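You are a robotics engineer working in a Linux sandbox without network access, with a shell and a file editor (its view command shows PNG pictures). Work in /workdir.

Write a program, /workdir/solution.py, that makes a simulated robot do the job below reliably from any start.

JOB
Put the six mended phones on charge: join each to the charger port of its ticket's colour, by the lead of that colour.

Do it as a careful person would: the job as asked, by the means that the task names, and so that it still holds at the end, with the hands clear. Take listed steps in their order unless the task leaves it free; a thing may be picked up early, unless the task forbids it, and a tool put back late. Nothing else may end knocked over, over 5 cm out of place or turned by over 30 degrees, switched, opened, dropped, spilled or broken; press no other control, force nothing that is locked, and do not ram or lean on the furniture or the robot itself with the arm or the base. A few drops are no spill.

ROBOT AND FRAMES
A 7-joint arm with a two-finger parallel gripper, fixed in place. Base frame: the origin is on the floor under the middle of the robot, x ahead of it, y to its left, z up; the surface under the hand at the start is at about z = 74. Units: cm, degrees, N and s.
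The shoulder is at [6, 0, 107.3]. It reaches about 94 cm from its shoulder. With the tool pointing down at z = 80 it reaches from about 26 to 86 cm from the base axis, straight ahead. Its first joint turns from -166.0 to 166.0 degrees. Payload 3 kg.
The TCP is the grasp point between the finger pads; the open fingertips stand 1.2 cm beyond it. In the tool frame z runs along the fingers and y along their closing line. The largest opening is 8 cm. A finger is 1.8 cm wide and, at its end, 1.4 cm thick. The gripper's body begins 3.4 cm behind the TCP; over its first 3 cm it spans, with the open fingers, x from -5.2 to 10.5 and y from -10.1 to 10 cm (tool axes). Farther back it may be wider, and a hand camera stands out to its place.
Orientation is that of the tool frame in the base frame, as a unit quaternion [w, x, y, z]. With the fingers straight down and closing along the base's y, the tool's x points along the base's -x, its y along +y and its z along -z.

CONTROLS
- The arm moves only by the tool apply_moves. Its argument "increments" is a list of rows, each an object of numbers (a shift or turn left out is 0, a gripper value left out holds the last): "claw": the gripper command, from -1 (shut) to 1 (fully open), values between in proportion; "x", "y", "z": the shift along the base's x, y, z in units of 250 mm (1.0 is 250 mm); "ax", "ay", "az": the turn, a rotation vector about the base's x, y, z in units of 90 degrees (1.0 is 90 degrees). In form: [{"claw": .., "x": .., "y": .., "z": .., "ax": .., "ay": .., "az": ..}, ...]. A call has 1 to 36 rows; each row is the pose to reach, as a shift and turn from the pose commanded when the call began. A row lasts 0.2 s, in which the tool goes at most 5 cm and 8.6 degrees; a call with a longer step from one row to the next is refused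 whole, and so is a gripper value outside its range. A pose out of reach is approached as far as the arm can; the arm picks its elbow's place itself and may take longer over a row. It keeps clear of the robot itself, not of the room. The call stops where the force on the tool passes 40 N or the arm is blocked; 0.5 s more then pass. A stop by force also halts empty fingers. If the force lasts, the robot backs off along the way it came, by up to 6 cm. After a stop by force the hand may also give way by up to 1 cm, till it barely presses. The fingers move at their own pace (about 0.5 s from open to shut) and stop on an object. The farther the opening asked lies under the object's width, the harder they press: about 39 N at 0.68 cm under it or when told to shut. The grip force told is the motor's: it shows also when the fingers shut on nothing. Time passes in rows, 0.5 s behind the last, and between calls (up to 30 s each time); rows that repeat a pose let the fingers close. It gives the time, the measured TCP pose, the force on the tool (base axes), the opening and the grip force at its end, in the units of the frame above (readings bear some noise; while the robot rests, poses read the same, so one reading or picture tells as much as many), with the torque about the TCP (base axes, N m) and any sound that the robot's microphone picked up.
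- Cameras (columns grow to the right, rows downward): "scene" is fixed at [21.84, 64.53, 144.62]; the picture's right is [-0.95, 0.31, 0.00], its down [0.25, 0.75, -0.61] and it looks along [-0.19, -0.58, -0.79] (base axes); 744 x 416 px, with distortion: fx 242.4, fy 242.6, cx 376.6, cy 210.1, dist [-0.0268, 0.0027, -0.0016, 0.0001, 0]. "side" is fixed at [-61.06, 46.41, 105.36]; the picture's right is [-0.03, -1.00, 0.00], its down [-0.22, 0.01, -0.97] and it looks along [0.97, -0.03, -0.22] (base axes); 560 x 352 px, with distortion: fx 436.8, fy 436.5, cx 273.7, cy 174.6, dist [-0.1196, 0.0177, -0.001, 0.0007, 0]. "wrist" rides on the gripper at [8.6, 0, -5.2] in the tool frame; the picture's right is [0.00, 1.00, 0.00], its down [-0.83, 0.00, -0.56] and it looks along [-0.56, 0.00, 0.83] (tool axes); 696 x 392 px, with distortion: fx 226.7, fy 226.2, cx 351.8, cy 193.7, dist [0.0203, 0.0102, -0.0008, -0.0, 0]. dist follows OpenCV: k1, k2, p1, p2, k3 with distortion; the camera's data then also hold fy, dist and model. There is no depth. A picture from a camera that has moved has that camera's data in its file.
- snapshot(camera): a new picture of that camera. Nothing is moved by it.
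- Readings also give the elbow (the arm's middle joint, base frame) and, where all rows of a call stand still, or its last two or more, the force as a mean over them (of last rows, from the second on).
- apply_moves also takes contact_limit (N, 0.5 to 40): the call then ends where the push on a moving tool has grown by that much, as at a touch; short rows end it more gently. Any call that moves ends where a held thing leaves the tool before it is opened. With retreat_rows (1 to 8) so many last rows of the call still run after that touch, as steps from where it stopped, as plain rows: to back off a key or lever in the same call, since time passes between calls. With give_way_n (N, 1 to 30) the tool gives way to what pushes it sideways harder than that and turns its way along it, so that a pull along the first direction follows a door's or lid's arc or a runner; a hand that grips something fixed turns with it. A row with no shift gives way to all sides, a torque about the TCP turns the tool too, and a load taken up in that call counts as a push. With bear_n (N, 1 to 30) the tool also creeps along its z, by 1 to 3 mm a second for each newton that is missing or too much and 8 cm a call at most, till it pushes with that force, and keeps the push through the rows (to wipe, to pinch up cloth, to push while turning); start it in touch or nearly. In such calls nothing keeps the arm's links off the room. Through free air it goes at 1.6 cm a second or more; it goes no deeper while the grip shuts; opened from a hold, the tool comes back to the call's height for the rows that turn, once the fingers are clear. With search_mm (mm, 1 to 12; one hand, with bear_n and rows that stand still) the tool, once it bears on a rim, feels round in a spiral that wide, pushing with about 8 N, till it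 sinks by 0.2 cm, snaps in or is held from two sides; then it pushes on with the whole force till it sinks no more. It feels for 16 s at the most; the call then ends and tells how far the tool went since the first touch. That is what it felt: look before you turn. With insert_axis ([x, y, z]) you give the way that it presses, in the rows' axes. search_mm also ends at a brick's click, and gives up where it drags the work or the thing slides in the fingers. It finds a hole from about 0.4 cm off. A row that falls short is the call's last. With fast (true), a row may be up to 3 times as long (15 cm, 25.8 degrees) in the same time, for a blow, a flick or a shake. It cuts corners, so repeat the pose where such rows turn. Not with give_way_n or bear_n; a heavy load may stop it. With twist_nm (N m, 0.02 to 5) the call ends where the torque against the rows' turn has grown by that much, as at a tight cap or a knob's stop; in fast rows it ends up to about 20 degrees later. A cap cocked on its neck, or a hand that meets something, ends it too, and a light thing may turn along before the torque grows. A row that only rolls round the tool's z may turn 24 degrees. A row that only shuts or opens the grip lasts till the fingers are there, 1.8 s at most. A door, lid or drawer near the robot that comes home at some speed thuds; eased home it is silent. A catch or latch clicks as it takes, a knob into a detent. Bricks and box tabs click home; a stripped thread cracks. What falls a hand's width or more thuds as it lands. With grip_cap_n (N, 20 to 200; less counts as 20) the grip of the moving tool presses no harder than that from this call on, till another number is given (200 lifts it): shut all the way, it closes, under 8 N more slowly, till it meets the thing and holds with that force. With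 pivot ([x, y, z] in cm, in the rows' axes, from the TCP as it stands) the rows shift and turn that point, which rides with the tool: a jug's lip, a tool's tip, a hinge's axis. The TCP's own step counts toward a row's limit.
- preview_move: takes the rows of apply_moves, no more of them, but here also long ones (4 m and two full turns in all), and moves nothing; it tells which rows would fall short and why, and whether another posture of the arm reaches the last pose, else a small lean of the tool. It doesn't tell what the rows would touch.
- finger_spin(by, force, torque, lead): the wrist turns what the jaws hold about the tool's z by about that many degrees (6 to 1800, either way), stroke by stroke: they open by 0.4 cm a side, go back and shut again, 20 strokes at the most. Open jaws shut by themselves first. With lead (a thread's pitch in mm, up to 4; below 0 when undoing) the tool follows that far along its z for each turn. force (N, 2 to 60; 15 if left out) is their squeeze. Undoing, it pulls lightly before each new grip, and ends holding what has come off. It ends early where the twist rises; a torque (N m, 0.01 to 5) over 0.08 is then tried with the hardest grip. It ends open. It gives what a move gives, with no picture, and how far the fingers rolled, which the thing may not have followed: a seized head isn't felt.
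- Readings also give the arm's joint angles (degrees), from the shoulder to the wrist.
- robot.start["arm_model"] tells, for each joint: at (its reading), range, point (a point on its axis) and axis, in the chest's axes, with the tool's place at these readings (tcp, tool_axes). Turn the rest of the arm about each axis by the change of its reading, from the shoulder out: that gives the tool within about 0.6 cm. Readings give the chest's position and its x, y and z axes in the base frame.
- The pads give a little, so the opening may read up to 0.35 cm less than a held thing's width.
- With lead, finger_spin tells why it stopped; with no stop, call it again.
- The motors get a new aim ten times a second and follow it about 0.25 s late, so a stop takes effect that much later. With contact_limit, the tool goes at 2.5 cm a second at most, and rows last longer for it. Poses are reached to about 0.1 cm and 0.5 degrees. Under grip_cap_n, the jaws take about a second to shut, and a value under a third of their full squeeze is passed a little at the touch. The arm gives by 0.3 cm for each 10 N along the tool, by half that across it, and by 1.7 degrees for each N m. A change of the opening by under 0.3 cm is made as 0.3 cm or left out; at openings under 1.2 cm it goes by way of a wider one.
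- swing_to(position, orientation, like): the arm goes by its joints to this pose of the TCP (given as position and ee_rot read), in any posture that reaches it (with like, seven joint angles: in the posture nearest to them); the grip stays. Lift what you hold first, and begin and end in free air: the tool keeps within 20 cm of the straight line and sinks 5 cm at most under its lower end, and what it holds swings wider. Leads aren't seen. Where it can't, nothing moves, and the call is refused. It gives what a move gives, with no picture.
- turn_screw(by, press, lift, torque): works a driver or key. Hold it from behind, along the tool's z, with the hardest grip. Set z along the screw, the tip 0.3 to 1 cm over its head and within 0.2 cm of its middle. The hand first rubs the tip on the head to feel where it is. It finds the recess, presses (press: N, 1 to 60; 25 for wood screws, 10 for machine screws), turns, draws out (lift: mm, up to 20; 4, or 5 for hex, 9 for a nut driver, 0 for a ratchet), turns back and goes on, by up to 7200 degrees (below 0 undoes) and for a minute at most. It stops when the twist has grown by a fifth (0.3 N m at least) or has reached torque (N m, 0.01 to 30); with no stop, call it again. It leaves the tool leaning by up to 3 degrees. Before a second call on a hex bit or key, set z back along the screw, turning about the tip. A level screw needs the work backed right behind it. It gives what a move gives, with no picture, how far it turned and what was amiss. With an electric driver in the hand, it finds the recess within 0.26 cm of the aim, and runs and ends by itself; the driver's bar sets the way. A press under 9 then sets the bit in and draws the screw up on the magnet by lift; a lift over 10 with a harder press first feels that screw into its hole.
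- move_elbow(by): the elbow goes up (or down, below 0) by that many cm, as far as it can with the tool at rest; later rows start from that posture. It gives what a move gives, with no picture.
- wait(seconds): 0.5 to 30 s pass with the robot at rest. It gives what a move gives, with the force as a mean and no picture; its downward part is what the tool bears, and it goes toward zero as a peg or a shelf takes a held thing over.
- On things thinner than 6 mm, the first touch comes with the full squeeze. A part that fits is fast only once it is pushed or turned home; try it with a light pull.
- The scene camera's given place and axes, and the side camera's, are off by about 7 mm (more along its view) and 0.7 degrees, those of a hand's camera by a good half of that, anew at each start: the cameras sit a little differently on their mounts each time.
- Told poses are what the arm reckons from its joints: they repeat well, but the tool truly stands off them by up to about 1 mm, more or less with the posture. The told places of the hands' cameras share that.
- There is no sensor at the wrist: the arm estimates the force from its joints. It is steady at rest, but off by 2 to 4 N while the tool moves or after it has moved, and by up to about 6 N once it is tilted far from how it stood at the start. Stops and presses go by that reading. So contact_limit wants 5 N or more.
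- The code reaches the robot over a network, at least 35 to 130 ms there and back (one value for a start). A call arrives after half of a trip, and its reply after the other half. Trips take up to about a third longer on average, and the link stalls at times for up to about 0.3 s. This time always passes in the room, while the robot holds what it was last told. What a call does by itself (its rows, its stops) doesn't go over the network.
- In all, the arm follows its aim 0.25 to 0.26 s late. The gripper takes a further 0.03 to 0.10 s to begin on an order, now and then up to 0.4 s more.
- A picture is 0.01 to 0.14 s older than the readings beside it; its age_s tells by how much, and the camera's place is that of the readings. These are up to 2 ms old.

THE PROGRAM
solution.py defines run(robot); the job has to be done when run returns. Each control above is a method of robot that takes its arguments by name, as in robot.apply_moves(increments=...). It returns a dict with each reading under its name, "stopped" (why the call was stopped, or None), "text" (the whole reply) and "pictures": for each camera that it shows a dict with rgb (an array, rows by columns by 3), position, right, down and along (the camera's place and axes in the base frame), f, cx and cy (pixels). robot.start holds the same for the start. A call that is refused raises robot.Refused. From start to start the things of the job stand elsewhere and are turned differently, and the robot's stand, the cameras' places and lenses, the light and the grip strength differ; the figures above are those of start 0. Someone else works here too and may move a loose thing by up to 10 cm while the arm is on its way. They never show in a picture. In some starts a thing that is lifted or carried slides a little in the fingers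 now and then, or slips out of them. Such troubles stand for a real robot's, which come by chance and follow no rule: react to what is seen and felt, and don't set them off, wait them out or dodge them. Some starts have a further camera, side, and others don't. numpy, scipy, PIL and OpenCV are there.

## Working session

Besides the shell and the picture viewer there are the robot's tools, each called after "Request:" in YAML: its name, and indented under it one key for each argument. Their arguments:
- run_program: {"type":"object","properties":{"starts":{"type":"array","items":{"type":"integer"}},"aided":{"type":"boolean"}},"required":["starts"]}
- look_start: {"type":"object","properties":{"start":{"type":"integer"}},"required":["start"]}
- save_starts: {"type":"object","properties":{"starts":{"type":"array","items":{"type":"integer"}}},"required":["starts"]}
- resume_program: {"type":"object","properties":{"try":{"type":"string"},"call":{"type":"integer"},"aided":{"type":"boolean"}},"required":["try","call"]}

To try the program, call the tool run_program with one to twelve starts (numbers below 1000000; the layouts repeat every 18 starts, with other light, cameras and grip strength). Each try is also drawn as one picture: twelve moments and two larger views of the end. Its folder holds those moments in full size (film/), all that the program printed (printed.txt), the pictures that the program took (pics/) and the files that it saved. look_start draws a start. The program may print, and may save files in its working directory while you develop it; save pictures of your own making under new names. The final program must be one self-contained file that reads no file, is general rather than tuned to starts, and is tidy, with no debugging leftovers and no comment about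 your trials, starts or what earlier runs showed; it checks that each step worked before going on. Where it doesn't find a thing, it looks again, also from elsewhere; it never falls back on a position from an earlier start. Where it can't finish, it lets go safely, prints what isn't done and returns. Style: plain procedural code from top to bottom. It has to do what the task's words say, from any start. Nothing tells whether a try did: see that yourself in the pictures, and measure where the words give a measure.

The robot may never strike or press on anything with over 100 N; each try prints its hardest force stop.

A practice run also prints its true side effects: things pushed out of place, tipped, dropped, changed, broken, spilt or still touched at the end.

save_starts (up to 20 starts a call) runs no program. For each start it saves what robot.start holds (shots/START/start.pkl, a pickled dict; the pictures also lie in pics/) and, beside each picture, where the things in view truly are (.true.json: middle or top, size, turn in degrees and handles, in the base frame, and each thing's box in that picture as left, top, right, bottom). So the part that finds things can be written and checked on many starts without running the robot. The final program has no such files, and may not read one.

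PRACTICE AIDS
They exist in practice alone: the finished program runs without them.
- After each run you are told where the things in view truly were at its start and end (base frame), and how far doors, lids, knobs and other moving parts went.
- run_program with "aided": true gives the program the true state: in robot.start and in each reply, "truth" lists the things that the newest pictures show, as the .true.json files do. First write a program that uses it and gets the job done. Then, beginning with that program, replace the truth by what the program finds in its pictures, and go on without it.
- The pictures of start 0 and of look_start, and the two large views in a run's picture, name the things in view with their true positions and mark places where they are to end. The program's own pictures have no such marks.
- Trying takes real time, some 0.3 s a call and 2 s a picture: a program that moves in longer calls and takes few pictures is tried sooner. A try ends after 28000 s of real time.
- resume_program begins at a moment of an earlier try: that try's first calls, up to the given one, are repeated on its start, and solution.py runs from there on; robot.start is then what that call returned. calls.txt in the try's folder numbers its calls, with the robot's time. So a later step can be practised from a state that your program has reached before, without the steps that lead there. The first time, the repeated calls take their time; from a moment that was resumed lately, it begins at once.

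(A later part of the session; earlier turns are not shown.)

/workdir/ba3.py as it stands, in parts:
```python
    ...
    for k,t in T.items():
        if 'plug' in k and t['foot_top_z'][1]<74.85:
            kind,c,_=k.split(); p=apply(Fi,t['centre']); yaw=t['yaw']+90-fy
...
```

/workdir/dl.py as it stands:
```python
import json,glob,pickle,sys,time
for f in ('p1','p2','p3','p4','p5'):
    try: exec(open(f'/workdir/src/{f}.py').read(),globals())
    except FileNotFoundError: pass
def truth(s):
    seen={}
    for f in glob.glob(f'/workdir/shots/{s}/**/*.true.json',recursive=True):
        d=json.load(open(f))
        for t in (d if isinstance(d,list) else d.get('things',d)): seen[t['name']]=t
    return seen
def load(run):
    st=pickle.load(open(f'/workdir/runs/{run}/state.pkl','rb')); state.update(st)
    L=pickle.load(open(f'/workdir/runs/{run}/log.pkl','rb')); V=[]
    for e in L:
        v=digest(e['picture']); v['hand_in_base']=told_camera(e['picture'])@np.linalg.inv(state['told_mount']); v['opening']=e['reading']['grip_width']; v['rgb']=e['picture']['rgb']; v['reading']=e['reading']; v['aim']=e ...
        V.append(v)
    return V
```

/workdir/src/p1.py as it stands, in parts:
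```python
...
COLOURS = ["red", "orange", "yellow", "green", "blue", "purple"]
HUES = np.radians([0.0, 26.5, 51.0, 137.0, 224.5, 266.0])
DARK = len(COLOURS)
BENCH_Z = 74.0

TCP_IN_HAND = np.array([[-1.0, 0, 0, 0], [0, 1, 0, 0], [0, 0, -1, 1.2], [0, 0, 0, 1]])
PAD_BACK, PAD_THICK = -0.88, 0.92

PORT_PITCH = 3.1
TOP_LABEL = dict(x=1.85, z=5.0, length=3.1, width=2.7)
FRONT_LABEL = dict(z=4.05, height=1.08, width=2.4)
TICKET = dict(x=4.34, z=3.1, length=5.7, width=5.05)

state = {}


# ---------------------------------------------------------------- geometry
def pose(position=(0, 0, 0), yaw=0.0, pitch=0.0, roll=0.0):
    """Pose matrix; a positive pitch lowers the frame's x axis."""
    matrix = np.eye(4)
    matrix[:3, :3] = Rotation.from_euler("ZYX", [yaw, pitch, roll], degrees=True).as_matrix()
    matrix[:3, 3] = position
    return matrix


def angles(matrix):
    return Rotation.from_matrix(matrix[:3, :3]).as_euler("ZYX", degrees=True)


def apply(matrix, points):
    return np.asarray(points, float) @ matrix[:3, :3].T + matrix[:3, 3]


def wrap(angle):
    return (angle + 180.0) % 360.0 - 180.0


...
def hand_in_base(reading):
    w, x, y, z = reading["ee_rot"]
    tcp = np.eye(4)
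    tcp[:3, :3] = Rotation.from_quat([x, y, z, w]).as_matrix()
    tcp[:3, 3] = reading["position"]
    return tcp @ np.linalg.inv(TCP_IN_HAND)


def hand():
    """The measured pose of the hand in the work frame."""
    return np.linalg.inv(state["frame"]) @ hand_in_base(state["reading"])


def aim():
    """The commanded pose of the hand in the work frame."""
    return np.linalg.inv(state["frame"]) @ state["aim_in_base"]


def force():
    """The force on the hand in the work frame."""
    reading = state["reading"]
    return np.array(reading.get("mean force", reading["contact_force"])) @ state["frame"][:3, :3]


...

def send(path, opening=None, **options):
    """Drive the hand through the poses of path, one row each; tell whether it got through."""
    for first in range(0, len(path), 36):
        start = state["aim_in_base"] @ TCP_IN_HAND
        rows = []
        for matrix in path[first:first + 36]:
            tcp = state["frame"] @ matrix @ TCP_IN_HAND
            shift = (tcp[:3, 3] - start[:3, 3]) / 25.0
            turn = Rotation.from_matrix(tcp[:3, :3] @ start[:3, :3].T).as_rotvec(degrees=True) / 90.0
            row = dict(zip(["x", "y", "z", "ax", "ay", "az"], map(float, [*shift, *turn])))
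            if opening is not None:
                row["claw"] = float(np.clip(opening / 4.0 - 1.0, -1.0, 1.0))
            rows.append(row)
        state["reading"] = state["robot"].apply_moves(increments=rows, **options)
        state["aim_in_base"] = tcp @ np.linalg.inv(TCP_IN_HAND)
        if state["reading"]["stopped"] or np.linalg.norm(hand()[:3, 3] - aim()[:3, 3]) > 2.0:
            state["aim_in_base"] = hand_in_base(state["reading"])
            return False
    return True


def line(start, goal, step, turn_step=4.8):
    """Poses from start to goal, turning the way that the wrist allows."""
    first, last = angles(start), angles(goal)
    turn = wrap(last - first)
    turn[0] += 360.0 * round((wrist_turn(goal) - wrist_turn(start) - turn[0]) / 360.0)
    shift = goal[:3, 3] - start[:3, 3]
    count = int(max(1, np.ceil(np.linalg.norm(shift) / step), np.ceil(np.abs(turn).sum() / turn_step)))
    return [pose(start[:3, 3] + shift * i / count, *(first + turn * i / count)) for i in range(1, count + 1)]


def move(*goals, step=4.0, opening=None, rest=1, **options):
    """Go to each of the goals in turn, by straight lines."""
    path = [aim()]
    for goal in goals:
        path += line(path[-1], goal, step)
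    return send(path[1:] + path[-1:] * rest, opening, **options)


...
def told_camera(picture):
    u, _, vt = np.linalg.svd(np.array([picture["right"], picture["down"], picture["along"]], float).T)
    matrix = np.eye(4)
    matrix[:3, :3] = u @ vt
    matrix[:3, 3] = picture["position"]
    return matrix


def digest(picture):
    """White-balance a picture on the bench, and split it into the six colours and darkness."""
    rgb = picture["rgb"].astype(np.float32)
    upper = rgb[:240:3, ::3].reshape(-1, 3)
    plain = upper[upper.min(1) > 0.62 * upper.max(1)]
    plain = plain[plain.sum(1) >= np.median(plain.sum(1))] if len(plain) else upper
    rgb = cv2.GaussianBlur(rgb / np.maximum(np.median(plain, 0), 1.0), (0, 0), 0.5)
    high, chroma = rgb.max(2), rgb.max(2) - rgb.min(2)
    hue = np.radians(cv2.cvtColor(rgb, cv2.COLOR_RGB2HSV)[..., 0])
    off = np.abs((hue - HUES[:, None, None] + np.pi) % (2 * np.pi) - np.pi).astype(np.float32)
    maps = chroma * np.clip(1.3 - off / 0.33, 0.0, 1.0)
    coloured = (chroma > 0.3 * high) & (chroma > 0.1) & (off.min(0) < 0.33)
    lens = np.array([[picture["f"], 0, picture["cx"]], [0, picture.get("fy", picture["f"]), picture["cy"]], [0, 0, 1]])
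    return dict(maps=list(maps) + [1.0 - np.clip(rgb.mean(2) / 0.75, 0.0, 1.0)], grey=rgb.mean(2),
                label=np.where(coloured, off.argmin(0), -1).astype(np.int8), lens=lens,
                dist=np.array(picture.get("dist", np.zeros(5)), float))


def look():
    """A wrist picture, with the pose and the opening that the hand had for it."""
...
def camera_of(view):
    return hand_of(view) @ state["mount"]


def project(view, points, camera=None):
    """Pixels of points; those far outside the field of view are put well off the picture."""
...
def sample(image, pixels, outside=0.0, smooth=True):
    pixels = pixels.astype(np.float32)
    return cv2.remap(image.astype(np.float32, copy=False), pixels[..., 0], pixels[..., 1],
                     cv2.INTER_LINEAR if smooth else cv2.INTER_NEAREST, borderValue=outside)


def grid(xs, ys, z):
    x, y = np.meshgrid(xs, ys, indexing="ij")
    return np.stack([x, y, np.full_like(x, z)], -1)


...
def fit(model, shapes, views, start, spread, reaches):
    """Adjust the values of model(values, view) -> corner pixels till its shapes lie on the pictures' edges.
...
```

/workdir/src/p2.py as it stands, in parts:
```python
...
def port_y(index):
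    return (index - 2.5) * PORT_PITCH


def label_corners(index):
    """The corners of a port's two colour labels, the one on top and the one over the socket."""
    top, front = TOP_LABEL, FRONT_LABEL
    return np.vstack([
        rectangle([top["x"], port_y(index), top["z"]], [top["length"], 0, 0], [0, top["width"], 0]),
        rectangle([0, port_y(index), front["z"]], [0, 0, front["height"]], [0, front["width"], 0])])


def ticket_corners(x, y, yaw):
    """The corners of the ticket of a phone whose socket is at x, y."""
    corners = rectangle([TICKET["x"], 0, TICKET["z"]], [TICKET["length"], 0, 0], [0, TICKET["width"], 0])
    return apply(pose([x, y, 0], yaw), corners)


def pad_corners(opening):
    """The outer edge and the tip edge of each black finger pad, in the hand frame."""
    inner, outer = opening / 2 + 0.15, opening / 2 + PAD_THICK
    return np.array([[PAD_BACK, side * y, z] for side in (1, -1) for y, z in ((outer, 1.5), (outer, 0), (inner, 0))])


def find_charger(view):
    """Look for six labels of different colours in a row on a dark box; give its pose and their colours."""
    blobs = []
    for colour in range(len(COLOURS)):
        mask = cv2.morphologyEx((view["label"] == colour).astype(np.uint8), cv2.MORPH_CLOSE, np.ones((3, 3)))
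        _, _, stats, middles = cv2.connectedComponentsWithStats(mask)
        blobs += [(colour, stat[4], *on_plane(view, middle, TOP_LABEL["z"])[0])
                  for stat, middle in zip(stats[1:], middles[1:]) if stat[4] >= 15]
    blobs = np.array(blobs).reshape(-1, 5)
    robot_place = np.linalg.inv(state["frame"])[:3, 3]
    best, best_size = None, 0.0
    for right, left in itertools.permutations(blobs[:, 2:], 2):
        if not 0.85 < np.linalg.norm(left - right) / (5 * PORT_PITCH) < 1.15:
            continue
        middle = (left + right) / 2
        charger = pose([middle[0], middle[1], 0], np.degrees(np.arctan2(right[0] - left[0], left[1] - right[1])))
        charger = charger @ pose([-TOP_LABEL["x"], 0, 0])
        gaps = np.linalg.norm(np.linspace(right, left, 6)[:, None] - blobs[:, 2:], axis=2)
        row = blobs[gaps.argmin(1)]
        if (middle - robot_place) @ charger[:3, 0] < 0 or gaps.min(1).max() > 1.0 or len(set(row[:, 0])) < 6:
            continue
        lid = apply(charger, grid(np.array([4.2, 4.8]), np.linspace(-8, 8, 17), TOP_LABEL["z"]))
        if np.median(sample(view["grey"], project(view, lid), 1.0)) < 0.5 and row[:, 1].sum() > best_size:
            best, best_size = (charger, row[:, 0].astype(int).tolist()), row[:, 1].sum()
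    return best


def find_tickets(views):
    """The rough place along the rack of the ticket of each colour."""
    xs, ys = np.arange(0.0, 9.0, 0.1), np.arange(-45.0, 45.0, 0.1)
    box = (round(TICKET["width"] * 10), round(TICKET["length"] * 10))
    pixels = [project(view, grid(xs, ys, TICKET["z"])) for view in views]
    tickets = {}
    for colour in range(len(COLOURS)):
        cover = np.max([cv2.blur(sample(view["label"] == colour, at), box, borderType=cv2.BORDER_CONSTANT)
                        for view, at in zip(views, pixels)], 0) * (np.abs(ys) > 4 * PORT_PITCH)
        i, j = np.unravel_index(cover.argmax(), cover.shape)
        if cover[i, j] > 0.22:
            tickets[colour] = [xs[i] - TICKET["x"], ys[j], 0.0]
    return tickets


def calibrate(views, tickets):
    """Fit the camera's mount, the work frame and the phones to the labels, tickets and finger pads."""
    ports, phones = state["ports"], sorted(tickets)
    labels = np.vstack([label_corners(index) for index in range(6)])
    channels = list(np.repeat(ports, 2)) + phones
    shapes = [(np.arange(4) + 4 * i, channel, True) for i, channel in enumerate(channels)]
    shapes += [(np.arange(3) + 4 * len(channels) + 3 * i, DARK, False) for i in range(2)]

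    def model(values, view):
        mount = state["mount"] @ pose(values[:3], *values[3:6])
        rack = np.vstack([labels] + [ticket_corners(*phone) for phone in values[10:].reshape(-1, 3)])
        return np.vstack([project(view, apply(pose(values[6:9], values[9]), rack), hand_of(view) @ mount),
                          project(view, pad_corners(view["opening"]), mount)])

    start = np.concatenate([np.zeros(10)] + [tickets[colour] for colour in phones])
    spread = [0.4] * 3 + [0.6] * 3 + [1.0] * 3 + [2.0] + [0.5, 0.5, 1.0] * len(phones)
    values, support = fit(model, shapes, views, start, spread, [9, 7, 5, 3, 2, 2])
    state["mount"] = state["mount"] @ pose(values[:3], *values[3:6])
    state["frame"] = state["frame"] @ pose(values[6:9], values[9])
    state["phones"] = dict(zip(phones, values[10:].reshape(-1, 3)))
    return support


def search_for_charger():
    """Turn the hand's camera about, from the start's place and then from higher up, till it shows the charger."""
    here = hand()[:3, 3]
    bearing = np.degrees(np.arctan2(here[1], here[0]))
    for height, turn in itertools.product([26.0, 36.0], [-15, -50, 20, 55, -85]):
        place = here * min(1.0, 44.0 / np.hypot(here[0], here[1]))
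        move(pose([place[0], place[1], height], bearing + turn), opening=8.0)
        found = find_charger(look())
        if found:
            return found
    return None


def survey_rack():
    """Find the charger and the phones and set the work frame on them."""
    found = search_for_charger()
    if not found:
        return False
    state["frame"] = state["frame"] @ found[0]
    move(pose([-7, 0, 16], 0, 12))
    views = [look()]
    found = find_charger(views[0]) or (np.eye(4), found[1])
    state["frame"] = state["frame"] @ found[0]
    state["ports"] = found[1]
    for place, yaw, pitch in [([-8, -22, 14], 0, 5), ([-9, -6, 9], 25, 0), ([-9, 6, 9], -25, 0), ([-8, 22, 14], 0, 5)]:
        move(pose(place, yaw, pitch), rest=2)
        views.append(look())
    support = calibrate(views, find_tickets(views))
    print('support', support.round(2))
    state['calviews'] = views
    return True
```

View /workdir/v/a.png

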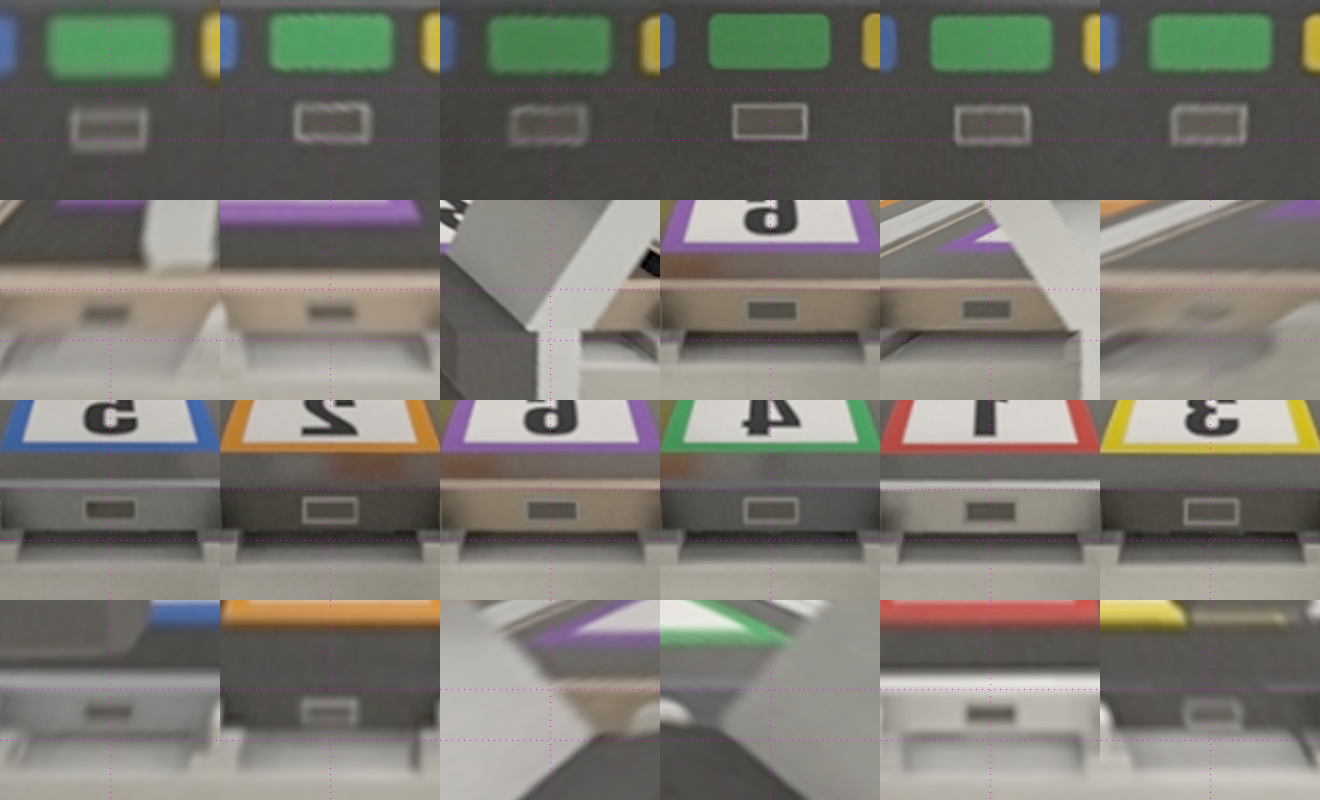

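```bash
cd /workdir && python - <<'E'
import re
s=open('src/p1.py').read()
s=s.replace('''PAD_BACK, PAD_THICK = -0.88, 0.92
''','')
s=s.replace('''TOP_LABEL = dict(x=1.85, z=5.0, length=3.1, width=2.7)
FRONT_LABEL = dict(z=4.05, height=1.08, width=2.4)
TICKET = dict(x=4.34, z=3.1, length=5.7, width=5.05)
''','''TOP_LABEL = dict(x=1.89, z=4.81, length=3.17, width=2.7)
FRONT_LABEL = dict(z=3.98, height=1.11, width=2.43)
TICKET = dict(x=4.21, z=3.08, length=5.78, width=5.05)
''')
open('src/p1.py','w').write(s)
s=open('src/p2.py').read()
a=s.index('def pad_corners'); b=s.index('def find_charger')
s=s[:a]+s[b:]
a=s.index('def find_tickets'); b=s.index('def search_for_charger')
s=s[:a]+'''def find_tickets(views):
    """The rough place along the rack of the ticket of each colour."""
    xs, ys = np.arange(0.0, 9.0, 0.1), np.arange(-45.0, 45.0, 0.1)
    size = (round(TICKET["width"] * 10), round(TICKET["length"] * 10))
    charger = list(itertools.product([-0.5, 5.0], [-3.2 * PORT_PITCH, 3.2 * PORT_PITCH], [3.0, 5.0]))
    labels = []
    for view in views:
        label = view["label"].copy()
        cv2.fillConvexPoly(label, cv2.convexHull(project(view, charger).astype(np.int32)), -1)
        labels.append(sample(label, project(view, grid(xs, ys, TICKET["z"])), -1, smooth=False))
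    tickets = {}
    for colour in range(len(COLOURS)):
        cover = np.max([cv2.blur(np.float32(label == colour), size, borderType=cv2.BORDER_CONSTANT)
                        for label in labels], 0)
        i, j = np.unravel_index(cover.argmax(), cover.shape)
        if cover[i, j] > 0.22:
            tickets[colour] = [xs[i] - TICKET["x"], ys[j], 0.0]
    return tickets


def calibrate(views, tickets):
    """Fit the camera's mount, the work frame and the phones to the labels and tickets."""
    phones = sorted(tickets)
    labels = np.vstack([label_corners(index) for index in range(6)])
    channels = list(np.repeat(state["ports"], 2)) + phones
    shapes = [(np.arange(4) + 4 * i, channel, True) for i, channel in enumerate(channels)]

    def model(values, view):
        rack = np.vstack([labels] + [ticket_corners(*phone) for phone in values[9:].reshape(-1, 3)])
        rack = apply(pose([values[6], values[7], 0], values[8]), rack)
        return project(view, rack, camera_of(view) @ pose(values[:3], *values[3:6]))

    start = np.concatenate([np.zeros(9)] + [tickets[colour] for colour in phones])
    spread = [0.5] * 3 + [0.7] * 3 + [1.0, 1.0, 2.0] + [0.5, 0.5, 0.5] * len(phones)
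    values, support = fit(model, shapes, views, start, spread, [9, 7, 5, 3, 2, 2])
    state["mount"] = state["mount"] @ pose(values[:3], *values[3:6])
    state["frame"] = state["frame"] @ pose([values[6], values[7], 0], values[8])
    state["phones"] = dict(zip(phones, values[9:].reshape(-1, 3)))
    return support


'''+s[b:]
open('src/p2.py','w').write(s)
E
cat > tc.py <<'E'
exec(open('dl.py').read())
for s in (0,8,10,12,14,15):
    V=load(f'005_start{s}')[:-1][-18:]
    b=pickle.load(open(f'v/ba{s}.pkl','rb'))
    for sub in ((0,1,2,3,4),(0,1,12,13,4),(0,1,2,3,4,12,13)):
        state['mount']=state['told_mount']; state['frame']=b['frame'].copy()
        f=find_charger(V[0]); state['frame']=state['frame']@f[0]; state['frame'][2,3]=74
        W=[V[i] for i in sub]; t=time.time()
        tk=find_tickets(W)
        sup=calibrate(W,tk)
        d=np.linalg.inv(b['frame'])@state['frame']
        print(s,len(sub),'dm',(state['mount'][:3,3]-b['mount'][:3,3]).round(2),angles(np.linalg.inv(b['mount'])@state['mount']).round(2),'df',d[:2,3].round(2),angles(d)[0].round(2),'x',np.array([p[0] for p in state['phones'].values()]).round(2),'y',np.array([p[1] for p in state['phones'].values()]).round(2),sup.min().round(2))
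E
python tc.py
```

```text
0 5 dm [0.03 0.11 0.06] [ 0.01 -0.01  0.15] df [-0.03  0.11] 0.03 x [-0.01 -0.   -0.02 -0.02  0.   -0.01] y [ 23.59 -23.63  32.21  14.98 -32.23 -15.01] 0.83
0 5 dm [ 0.01 -0.01  0.02] [0.   0.   0.02] df [-0.01  0.  ] -0.03 x [-0.04  0.03 -0.06 -0.    0.03  0.02] y [ 23.61 -23.62  32.21  15.   -32.23 -15.01] 0.86
0 7 dm [ 0.01 -0.    0.02] [-0.01  0.01  0.02] df [-0.01  0.01] -0.02 x [-0.05  0.02 -0.06 -0.03  0.03  0.02] y [ 23.59 -23.62  32.22  14.98 -32.23 -15.  ] 0.83
8 5 dm [ 0.08 -0.03  0.07] [-0.03 -0.04  0.25] df [-0.05 -0.06] 0.07 x [-0.03 -0.04 -0.04 -0.03 -0.07 -0.02] y [ 23.54 -23.54  32.13  14.98 -32.13 -14.99] 0.81
8 5 dm [0.05 0.   0.02] [-0.04 -0.03  0.08] df [-0.01 -0.01] 0.03 x [-0.03 -0.02 -0.06 -0.02 -0.04  0.02] y [ 23.57 -23.57  32.14  14.98 -32.15 -14.94] 0.87
8 7 dm [0.05 0.01 0.03] [-0.03 -0.03  0.11] df [-0.   -0.01] 0.03 x [-0.05 -0.04 -0.07 -0.03 -0.04  0.  ] y [ 23.53 -23.54  32.15  14.99 -32.16 -14.95] 0.8
10 5 dm [0.08 0.01 0.07] [0.01 0.02 0.21] df [-0.03  0.01] -0.01 x [ 0.02  0.01 -0.03 -0.05 -0.03 -0.02] y [ 23.6  -23.6   32.14  15.02 -32.16 -15.03] 0.78
10 5 dm [ 0.02 -0.    0.02] [-0.    0.02  0.04] df [-0.02  0.  ] -0.02 x [ 0.    0.03 -0.03 -0.01 -0.    0.02] y [ 23.58 -23.62  32.17  15.   -32.19 -14.98] 0.88
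10 7 dm [ 0.03 -0.01  0.03] [-0.    0.02  0.08] df [-0.03  0.  ] -0.02 x [-0.01  0.   -0.04 -0.02 -0.02 -0.  ] y [ 23.61 -23.6   32.16  15.02 -32.18 -14.99] 0.78
12 5 dm [0.02 0.02 0.01] [-0.    0.02  0.11] df [-0.07  0.02] 0.01 x [ 0.01  0.01 -0.01 -0.02 -0.01 -0.01] y [ 23.6  -23.59  32.17  15.   -32.19 -15.  ] 0.81
12 5 dm [ 0.01 -0.01 -0.  ] [-0.01  0.03  0.04] df [-0.03  0.  ] -0.04 x [-0.04  0.   -0.03 -0.03  0.02 -0.02] y [ 23.59 -23.62  32.19  15.01 -32.21 -14.99] 0.89
12 7 dm [ 0.02 -0.01 -0.  ] [-0.02  0.03  0.05] df [-0.04  0.  ] -0.03 x [-0.02  0.02 -0.04 -0.03  0.01 -0.01] y [ 23.59 -23.6   32.18  15.   -32.2  -14.99] 0.81
14 5 dm [0.07 0.03 0.03] [-0.   -0.02  0.13] df [-0.    0.01] -0.02 x [-0.01  0.   -0.03 -0.01 -0.03 -0.01] y [ 23.61 -23.6   32.16  15.   -32.21 -15.  ] 0.82
14 5 dm [0.04 0.   0.03] [-0.   -0.03  0.11] df [-0.01 -0.01] -0.02 x [-0.03 -0.02 -0.03 -0.03 -0.02 -0.01] y [ 23.6  -23.63  32.16  15.   -32.23 -15.04] 0.91
14 7 dm [0.04 0.01 0.03] [-0.   -0.03  0.11] df [-0.01 -0.01] -0.02 x [-0.02  0.   -0.03 -0.02 -0.02  0.  ] y [ 23.61 -23.61  32.16  15.01 -32.23 -15.01] 0.82
15 5 dm [0.12 0.02 0.07] [-0.02 -0.02  0.33] df [-0.06  0.03] -0.08 x [-0.01  0.08 -0.1  -0.07  0.02  0.01] y [ 23.55 -23.59  32.09  14.97 -32.13 -15.01] 0.77
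15 5 dm [0.04 0.02 0.01] [-0.   -0.07  0.12] df [-0.05 -0.  ] -0.06 x [-0.09 -0.06 -0.09 -0.06  0.03 -0.01] y [ 23.56 -23.58  32.1   15.   -32.16 -15.  ] 0.86
15 7 dm [0.03 0.02 0.01] [-0.01 -0.07  0.11] df [-0.05 -0.  ] -0.06 x [-0.06  0.02 -0.09 -0.06  0.02 -0.01] y [ 23.56 -23.6   32.11  14.99 -32.17 -15.  ] 0.78
```

```bash
cd /workdir && cat > ba4.py <<'E'
exec(open('dl.py').read())
def prism(x0,x1,w,h,c): 
    sec=[(sy*y,sz*z) for sy in (-1,1) for sz in (-1,1) for y,z in ((w/2,h/2-c),(w/2-c,h/2))]
    return np.array([(x,y,z) for x in (x0,x1) for y,z in sec])
names='wl ww wh wc wr wrl sl sw sh sc sr srl'.split()
d0=np.array([2.4,1.6,.8,.15,.55,1.05,2.2,1.2,.7,.15,.55,1.0])
sp=np.array([.2,.1,.1,.1,.1,1e-3]*2)
for s in map(int,sys.argv[1:]):
    V=load(f'005_start{s}')[:-1][-18:]
    b=pickle.load(open(f'v/ba{s}.pkl','rb')); state['mount']=b['mount']; state['frame']=b['frame']
    T=truth(s); Fi=np.linalg.inv(state['frame']); fy=angles(state['frame'])[0]
    plugs=[]
    for k,t in T.items():
        if 'plug' in k and t['foot_top_z'][1]<74.85:
            kind,c,_=k.split(); p=apply(Fi,t['centre']); yaw=wrap(t['yaw']+90-fy)
            if abs(yaw)>90: yaw=wrap(yaw+180)
            P=pose([p[0],p[1],0],yaw)@pose([0.1,0,0])
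            plugs.append((kind,COLOURS.index(c),P[0,3],P[1,3],yaw))
    shapes=[(np.arange(16)+16*i,plugs[i//2][1],True) for i in range(2*len(plugs))]
    def model(v,view):
        D=dict(zip(names,v[:12])); key=v.tobytes()
        if model.key!=key:
            pts=[]
            for p,(x,y,yaw) in zip(plugs,v[12:].reshape(-1,3)):
                k=p[0][0]; l=D[k+'l']; r=D[k+'r']
                pts.append(apply(pose([x,y,0.4 if k=='w' else 0.35],yaw),np.vstack([prism(-l/2,l/2,D[k+'w'],D[k+'h'],D[k+'c']),prism(-l/2-D[k+'rl'],-l/2,r,r,r*.293)])))
            model.key=key; model.pts=np.vstack(pts)
        return project(view,model.pts)
    model.key=None
    start=np.concatenate([d0]+[p[2:] for p in plugs])
    spread=np.concatenate([sp,[.3,.3,3]*len(plugs)])
    v,sup=fit(model,shapes,V,start,spread,[4,3,2,2,2])
    print(s,{k:round(x,2) for k,x in zip(names,v[:12].tolist())},sup.mean().round(2))
    d=(v[12:]-start[12:]).reshape(-1,3)
    print('plug d',d[0::2].mean(0).round(2),d[1::2].mean(0).round(2),d.std(0).round(2))
    if s==0:
        ims=[]
        for vi in (9,10,11,14,15,16):
          for i,p in enumerate(plugs):
            c=model(v,V[vi])[32*i:32*i+32]; m=c[:16].mean(0)
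            if 50<m[0]<640 and 50<m[1]<300:
                o=m.astype(int)-50; im=cv2.resize(V[vi]['rgb'][o[1]:o[1]+100,o[0]:o[0]+100,::-1],None,fx=3,fy=3,interpolation=cv2.INTER_CUBIC)
                for h in (c[:16],c[16:]): cv2.polylines(im,[cv2.convexHull(((h-o+.5)*3-.5).round().astype(np.int32))],True,(255,255,255),1)
                ims.append(im)
        ims=ims[:8]; cv2.imwrite('v/a.png',np.vstack([np.hstack(ims[:4]),np.hstack(ims[4:8])]))
E
python ba4.py 0 8 10 12 14 15
```

```text
0 {'wl': 2.4, 'ww': 1.54, 'wh': 0.81, 'wc': 0.09, 'wr': 0.49, 'wrl': 1.05, 'sl': 2.19, 'sw': 1.17, 'sh': 0.65, 'sc': 0.07, 'sr': 0.49, 'srl': 1.0} 0.85
plug d [-0.04 -0.01  0.28] [-0.06 -0.02  0.3 ] [0.07 0.03 0.24]
8 {'wl': 2.36, 'ww': 1.57, 'wh': 0.84, 'wc': 0.12, 'wr': 0.51, 'wrl': 1.05, 'sl': 2.18, 'sw': 1.19, 'sh': 0.66, 'sc': 0.09, 'sr': 0.5, 'srl': 1.0} 0.84
plug d [-0.1  -0.05 -0.28] [ 0.07 -0.03 -0.03] [0.09 0.02 0.41]
10 {'wl': 2.37, 'ww': 1.55, 'wh': 0.83, 'wc': 0.11, 'wr': 0.5, 'wrl': 1.05, 'sl': 2.17, 'sw': 1.18, 'sh': 0.68, 'sc': 0.1, 'sr': 0.49, 'srl': 1.0} 0.82
plug d [-0.01 -0.04 -0.13] [ 0.11 -0.03 -0.16] [0.07 0.03 0.41]
12 {'wl': 2.39, 'ww': 1.55, 'wh': 0.81, 'wc': 0.1, 'wr': 0.49, 'wrl': 1.05, 'sl': 2.19, 'sw': 1.18, 'sh': 0.63, 'sc': 0.07, 'sr': 0.49, 'srl': 1.0} 0.79
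plug d [ 0.06 -0.    0.01] [0.05 0.   0.09] [0.06 0.03 0.22]
14 {'wl': 2.38, 'ww': 1.54, 'wh': 0.8, 'wc': 0.08, 'wr': 0.49, 'wrl': 1.05, 'sl': 2.2, 'sw': 1.19, 'sh': 0.64, 'sc': 0.08, 'sr': 0.5, 'srl': 1.0} 0.84
plug d [-0.06  0.04 -0.09] [ 0.06  0.   -0.03] [0.06 0.03 0.15]
15 {'wl': 2.4, 'ww': 1.55, 'wh': 0.79, 'wc': 0.09, 'wr': 0.49, 'wrl': 1.05, 'sl': 2.21, 'sw': 1.18, 'sh': 0.6, 'sc': 0.07, 'sr': 0.48, 'srl': 1.0} 0.86
plug d [ 0.05 -0.07  0.22] [ 0.04 -0.07 -0.2 ] [0.05 0.02 0.35]
```

View /workdir/v/a.png

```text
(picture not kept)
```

```bash
cd /workdir && python - <<'E'
s=open('src/p1.py').read()
s=s.replace('''DARK = len(COLOURS)
''','''BARE, UNSEEN = -1, -2
''')
s=s.replace('''
state = {}
''','''RACK_HEIGHT, RACK_LIP = 4.9, 0.9

PLUGS = dict(wide=dict(length=2.39, width=1.55, height=0.80, tip=0.87, grip=1.51, socket_z=2.45),
             slim=dict(length=2.19, width=1.18, height=0.67, tip=0.60, grip=1.13, socket_z=2.62))
RELIEF_LENGTH, RELIEF_WIDTH, CABLE_WIDTH = 1.05, 0.5, 0.35
FINGER_WIDTH, FINGER_THICK, FINGER_ROW = 1.8, 1.42, 245
CELL = 0.1

state = {}
''')
s=s.replace('''maps=list(maps) + [1.0 - np.clip(rgb.mean(2) / 0.75, 0.0, 1.0)], grey''','maps=maps, grey').replace('off.argmin(0), -1)','off.argmin(0), BARE)').replace('split it into the six colours and darkness','split it into the six colours')
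open('src/p1.py','w').write(s)
E
cat > src/p3.py <<'E'
# ---------------------------------------------------------------- plugs

def prism(back, front, width, height, chamfer):
    section = [(width / 2, height / 2 - chamfer), (width / 2 - chamfer, height / 2)]
    return np.array([(x, y * side, z * level) for x in (back, front) for y, z in section
                     for side in (-1, 1) for level in (-1, 1)])


def plug_corners(kind):
    """Sixteen corners of a plug's body, then sixteen of the sleeve behind it."""
    size = PLUGS[kind]
    back = -size["length"] / 2
    return np.vstack([prism(back, -back, size["width"], size["height"], 0.09),
                      prism(back - RELIEF_LENGTH, back, RELIEF_WIDTH, RELIEF_WIDTH, 0.145)])


def labels_at(view, points):
    """The colour that the view shows at each point, or BARE, or UNSEEN."""
    label = view["label"].astype(np.float32)
    label[FINGER_ROW:] = UNSEEN
    seen = sample(label, project(view, points), UNSEEN, smooth=False)
    eye, x, z = camera_of(view)[:3, 3], points[..., 0], points[..., 2]
    behind_rack = (eye[0] > 0) & (z * (eye[0] - x) - x * (eye[2] - z) < RACK_HEIGHT * (eye[0] - x))
    seen[(x > 0) | behind_rack] = UNSEEN
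    return seen


def plug_template(kind, placed, eye, centre):
    """The cells round centre that a plug so placed covers as seen from eye, and the cells beside them."""
    corners = plug_corners(kind)
    back = corners[:, 0].min()
    parts = [corners[:16], corners[16:], prism(back - 0.5, back, CABLE_WIDTH, CABLE_WIDTH, 0.1)]
    inside = np.zeros((81, 81), np.uint8)
    for part in parts:
        points = apply(placed, part)
        points = eye + (points - eye) * ((centre[2] - eye[2]) / (points[:, 2] - eye[2]))[:, None]
        cells = ((points - centre)[:, 1::-1] / CELL + 40) * 16
        cv2.fillConvexPoly(inside, cv2.convexHull(cells.round().astype(np.int32)), 1, shift=4)
    inside = inside.astype(np.float32)
    inside = (inside + cv2.erode(inside, np.ones((3, 3)))) / 2
    return inside, cv2.dilate(inside, np.ones((9, 9))) - inside


def match_plugs(view, colour, low, high):
    """For each thick blob of a colour between the corners low and high: the best pose of each kind of plug on it."""
    xs, ys = np.arange(low[0] - 5, high[0] + 5, CELL), np.arange(low[1] - 5, high[1] + 5, CELL)
    label = labels_at(view, grid(xs, ys, 0.4))
    own, bare = np.float32(label == colour), np.float32(label == BARE)
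    thick = cv2.GaussianBlur(own, (0, 0), 4.0) - 0.7 * cv2.blur(own, (61, 61))
    inner, eye, blobs = thick[50:-50, 50:-50], camera_of(view)[:3, 3], []
    while len(blobs) < 5 and inner.max() > 0.42:
        i, j = np.add(np.unravel_index(inner.argmax(), inner.shape), 50)
        cv2.circle(thick, (int(j), int(i)), 13, 0.0, -1)
        centre, patch = np.array([xs[i], ys[j], 0.4]), np.s_[i - 50:i + 51, j - 50:j + 51]
        best = {}
        for kind, roll, yaw in itertools.product(PLUGS, (0, 90), range(0, 360, 10)):
            placed = pose([xs[i], ys[j], PLUGS[kind]["width" if roll else "height"] / 2], yaw, 0, roll)
            inside, beside = plug_template(kind, placed, eye, centre)
            score = (cv2.matchTemplate(own[patch], inside - 0.5 * beside, cv2.TM_CCORR)
                     - cv2.matchTemplate(bare[patch], inside, cv2.TM_CCORR)) / inside.sum() - 0.08 * bool(roll)
            if kind not in best or score.max() > best[kind]["score"]:
                placed[:2, 3] += np.subtract(np.unravel_index(score.argmax(), score.shape), 10) * CELL
                best[kind] = dict(colour=colour, kind=kind, pose=placed, score=score.max())
        blobs.append(best)
    return blobs


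def assign_plugs(blobs, kinds):
    """Choose a different blob for each of the kinds so that they fit best; leave out those that fit badly."""
    options = [[None] + [blob[kind] for blob in blobs if blob[kind]["score"] > 0.3] for kind in kinds]
    best, best_score = [], 0.0
    for choice in itertools.product(*options):
        chosen = [plug for plug in choice if plug]
        apart = len(chosen) < 2 or np.linalg.norm((chosen[0]["pose"] - chosen[1]["pose"])[:2, 3]) > 1.2
        if apart and sum(plug["score"] for plug in chosen) > best_score:
            best, best_score = chosen, sum(plug["score"] for plug in chosen)
    return best


def fit_plug(colour, kind, placed, views, spread, reaches):
    """Shift and turn a plug's pose, along and about its own axes, onto its outline in the views."""
    corners = plug_corners(kind)
    shapes = [(np.arange(16), colour, True), (np.arange(16, 32), colour, True)]

    def model(values, view):
        return project(view, apply(placed @ pose(values[:3], *values[3:]), corners))

    values, support = fit(model, shapes, views, np.zeros(6), spread, reaches)
    return placed @ pose(values[:3], *values[3:]), support


E
cat > td.py <<'E'
exec(open('dl.py').read())
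for s in map(int,sys.argv[1:]):
    V=load(f'005_start{s}')[:-1][-18:]
    b=pickle.load(open(f'v/ba{s}.pkl','rb')); state['mount']=b['mount']; state['frame']=b['frame']
    T=truth(s); Fi=np.linalg.inv(state['frame']); fy=angles(state['frame'])[0]
    t0=time.time(); out=[]
    for c in range(6):
        blobs=[]
        for v,lo,hi in ((V[5],11,48),(V[6],-13,13),(V[7],-48,-11)):
            blobs+=match_plugs(v,c,(-31,lo),(-1,hi))
        for p in assign_plugs(blobs,list(PLUGS)):
            t=T.get(f"{p['kind']} {COLOURS[c]} plug"); other=max([b[k]['score'] for b in blobs for k in b if k!=p['kind'] and np.linalg.norm(b[k]['pose'][:2,3]-p['pose'][:2,3])<1] or [0])
            P,sup=fit_plug(c,p['kind'],p['pose'],V[5:8],[.3,.3,.15,8,5,5],[3,2,2])
            e=''
            if t: e=(np.round(P[:3,3]-apply(Fi,t['centre']),2),round(wrap(2*(angles(P)[0]-(t['yaw']+90-fy)))/2,1))
            print(s,COLOURS[c],len(blobs),p['kind'],round(float(p['score']),2),round(float(other),2),angles(p['pose']).round(),angles(P).round(),e)
    print(time.time()-t0)
E
python td.py 0 15
```

```text
0 red 4 wide 0.79 0.76 [10.  0.  0.] [ 5.  0. -0.] (array([-0.06, -0.04, -0.02]), np.float64(0.9))
0 red 4 slim 0.82 0.66 [0. 0. 0.] [1. 1. 2.] (array([ 0.03, -0.06,  0.07]), np.float64(0.8))
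0 orange 5 wide 0.83 0.66 [20.  0.  0.] [18.  0. -0.] (array([-0.06,  0.02,  0.  ]), np.float64(0.1))
0 orange 5 slim 0.79 0.71 [20.  0.  0.] [18.  0.  0.] (array([ 0.05, -0.  ,  0.04]), np.float64(-0.1))
0 yellow 7 wide 0.84 0.69 [-30.   0.   0.] [-32.   0.  -0.] (array([-0.09, -0.05,  0.04]), np.float64(0.4))
0 yellow 7 slim 0.8 0.71 [-30.   0.   0.] [-32.  -0.   1.] (array([ 0.1 , -0.13,  0.06]), np.float64(0.3))
0 green 6 wide 0.8 0.78 [-20.   0.   0.] [-21.   2.   1.] (array([ 0.  , -0.02, -0.02]), np.float64(-0.2))
0 green 6 slim 0.76 0.63 [-20.   0.   0.] [-20.   1.   1.] (array([ 0.13, -0.08,  0.06]), np.float64(-0.2))
0 blue 5 wide 0.83 0.69 [30.  0.  0.] [32.  0.  0.] 
0 blue 5 slim 0.8 0.68 [30.  0.  0.] [32.  0. -0.] 
0 purple 4 wide 0.83 0.72 [-20.   0.   0.] [-20.   0.  -0.] (array([-0.04, -0.04,  0.05]), np.float64(-0.3))
0 purple 4 slim 0.77 0.65 [-20.   0.   0.] [-20.   0.  -1.] (array([ 0.11, -0.06,  0.09]), np.float64(0.0))
4.9183876514434814
15 red 4 wide 0.81 0.77 [10.  0.  0.] [11. -0.  0.] (array([ 0.1 , -0.09, -0.01]), np.float64(0.2))
15 red 4 slim 0.79 0.65 [10.  0.  0.] [9. 2. 0.] (array([ 0.15, -0.05, -0.03]), np.float64(-1.0))
15 orange 5 wide 0.86 0.68 [0. 0. 0.] [ 1. -1.  1.] (array([ 0.05, -0.1 , -0.01]), np.float64(-0.4))
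15 orange 5 slim 0.81 0.67 [0. 0. 0.] [-4. -0.  1.] (array([ 0.16, -0.09,  0.01]), np.float64(0.5))
15 yellow 4 wide 0.84 0.7 [-20.   0.   0.] [-21.   0.  -1.] (array([ 0.05, -0.12,  0.  ]), np.float64(-0.1))
15 yellow 4 slim 0.8 0.67 [-20.   0.   0.] [-21.  -0.   1.] (array([ 0.18, -0.12,  0.03]), np.float64(-0.4))
15 green 6 wide 0.74 0.77 [20.  0.  0.] [15.  1. -0.] (array([-0.01, -0.1 , -0.08]), np.float64(-1.3))
15 green 6 slim 0.69 0.57 [20.  0.  0.] [19. -0.  2.] (array([ 0.04, -0.1 , -0.07]), np.float64(1.0))
15 blue 4 wide 0.79 0.67 [40.  0.  0.] [36.  0.  1.] 
15 blue 4 slim 0.77 0.68 [40.  0.  0.] [36. -0.  1.] 
15 purple 4 wide 0.76 0.74 [-30.   0.   0.] [-29.   0.  -1.] (array([ 0.12, -0.13,  0.03]), np.float64(0.6))
15 purple 4 slim 0.74 0.59 [-30.   0.   0.] [-31.   0.  -1.] (array([ 0.19, -0.12,  0.07]), np.float64(0.4))
4.430245876312256
```

```bash
cd /workdir && python - <<'E'
s=open('src/p2.py').read()
a=s.index('    for place, yaw, pitch in [([-8, -22')
s=s[:a]+'''    for place, yaw, pitch in [([-8, -22, 14], 0, 5), ([-3, 0, 7], -50, 0), ([-3, 0, 7], 50, 0), ([-8, 22, 14], 0, 5)]:
        move(pose(place, yaw, pitch), rest=2)
        views.append(look())
    support = calibrate(views, find_tickets(views))
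    log('support', support.round(2), state["mount"][:3, 3].round(2), np.array(list(state["phones"].values()))[:, 1].round(2))
    return True


def socket_pose(colour, kind):
    """The pose of a plug of this kind when it is home in its socket."""
    x, y, yaw = (0.0, port_y(state["ports"].index(colour)), 0.0) if kind == "wide" else state["phones"][colour]
    return pose([x, y, PLUGS[kind]["socket_z"]], yaw) @ pose([-PLUGS[kind]["length"] / 2, 0, 0])


def sight_socket(colour, kind, view):
    """The socket's pose as this view shows it, by the labels or the ticket over it."""
    if kind == "wide":
        corners, channels = np.vstack([label_corners(index) for index in range(6)]), np.repeat(state["ports"], 2)
    else:
        corners, channels = ticket_corners(*state["phones"][colour]), [colour]
    shapes = [(np.arange(4) + 4 * i, channel, True) for i, channel in enumerate(channels)]
    shift, support = fit(lambda values, seen: project(seen, corners + values), shapes, [view],
                         np.zeros(3), [0.1, 0.15, 0.03], [5, 3, 2])
    log('  socket', shift.round(2), support.round(2))
    return pose(shift * (support[0] > 0.3)) @ socket_pose(colour, kind)


'''
open('src/p2.py','w').write(s)
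s=open('src/p1.py').read()
a=s.index('def send('); b=s.index('def line(')
s=s[:a]+'''def row_to(matrix, opening=None):
    """The row that takes the hand from its commanded pose to this one."""
    start, goal = state["aim_in_base"] @ TCP_IN_HAND, state["frame"] @ matrix @ TCP_IN_HAND
    shift = (goal[:3, 3] - start[:3, 3]) / 25.0
    turn = Rotation.from_matrix(goal[:3, :3] @ start[:3, :3].T).as_rotvec(degrees=True) / 90.0
    row = dict(zip(["x", "y", "z", "ax", "ay", "az"], map(float, [*shift, *turn])))
    if opening is not None:
        row["claw"] = float(np.clip(opening / 4.0 - 1.0, -1.0, 1.0))
    return row


def send(path, opening=None, **options):
    """Drive the hand through the poses of path, one row each; tell whether it got through."""
    for first in range(0, len(path), 36):
        part = path[first:first + 36]
        state["reading"] = state["robot"].apply_moves(increments=[row_to(goal, opening) for goal in part], **options)
        state["aim_in_base"] = state["frame"] @ part[-1]
        if state["reading"]["stopped"] or np.linalg.norm(hand()[:3, 3] - aim()[:3, 3]) > 2.0:
            log('  STOP', state["reading"]["stopped"], hand()[:3, 3].round(2), aim()[:3, 3].round(2), force().round(1))
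            state["aim_in_base"] = hand_in_base(state["reading"])
            return False
    return True


def set_fingers(opening):
    send([aim()] * 3, opening)
    return state["reading"]["grip_width"]


'''+s[b:]
open('src/p1.py','w').write(s)
E
cat > src/dev2.py <<'E'
def log(*a): print(*a)
def run(robot):
    state.update(robot=robot, reading=robot.start, frame=pose([0, 0, BENCH_Z]), aim_in_base=hand_in_base(robot.start))
    state["told_mount"] = np.linalg.inv(hand_in_base(robot.start)) @ told_camera(robot.start["pictures"]["wrist"])
    state["mount"] = state["told_mount"]
    survey_rack()
    import time
    for lean in (0,-8,-16,-24):
        for x in (-1.5,0):
            r=robot.preview_move(increments=[row_to(pose([x,32.2,2.2],0,lean))])
            print(lean,x,{k:v for k,v in r.items() if k!='pictures'})
    t=time.time(); move(pose([-11,0,20],0,15)); print(time.time()-t, state['reading']['time_s'])
    t=time.time(); move(pose([-11,22,20],0,15),contact_limit=8); print(time.time()-t, state['reading'])
E
cat src/p1.py src/p2.py src/p3.py src/dev2.py > solution.py
```

```text
(no output)
```

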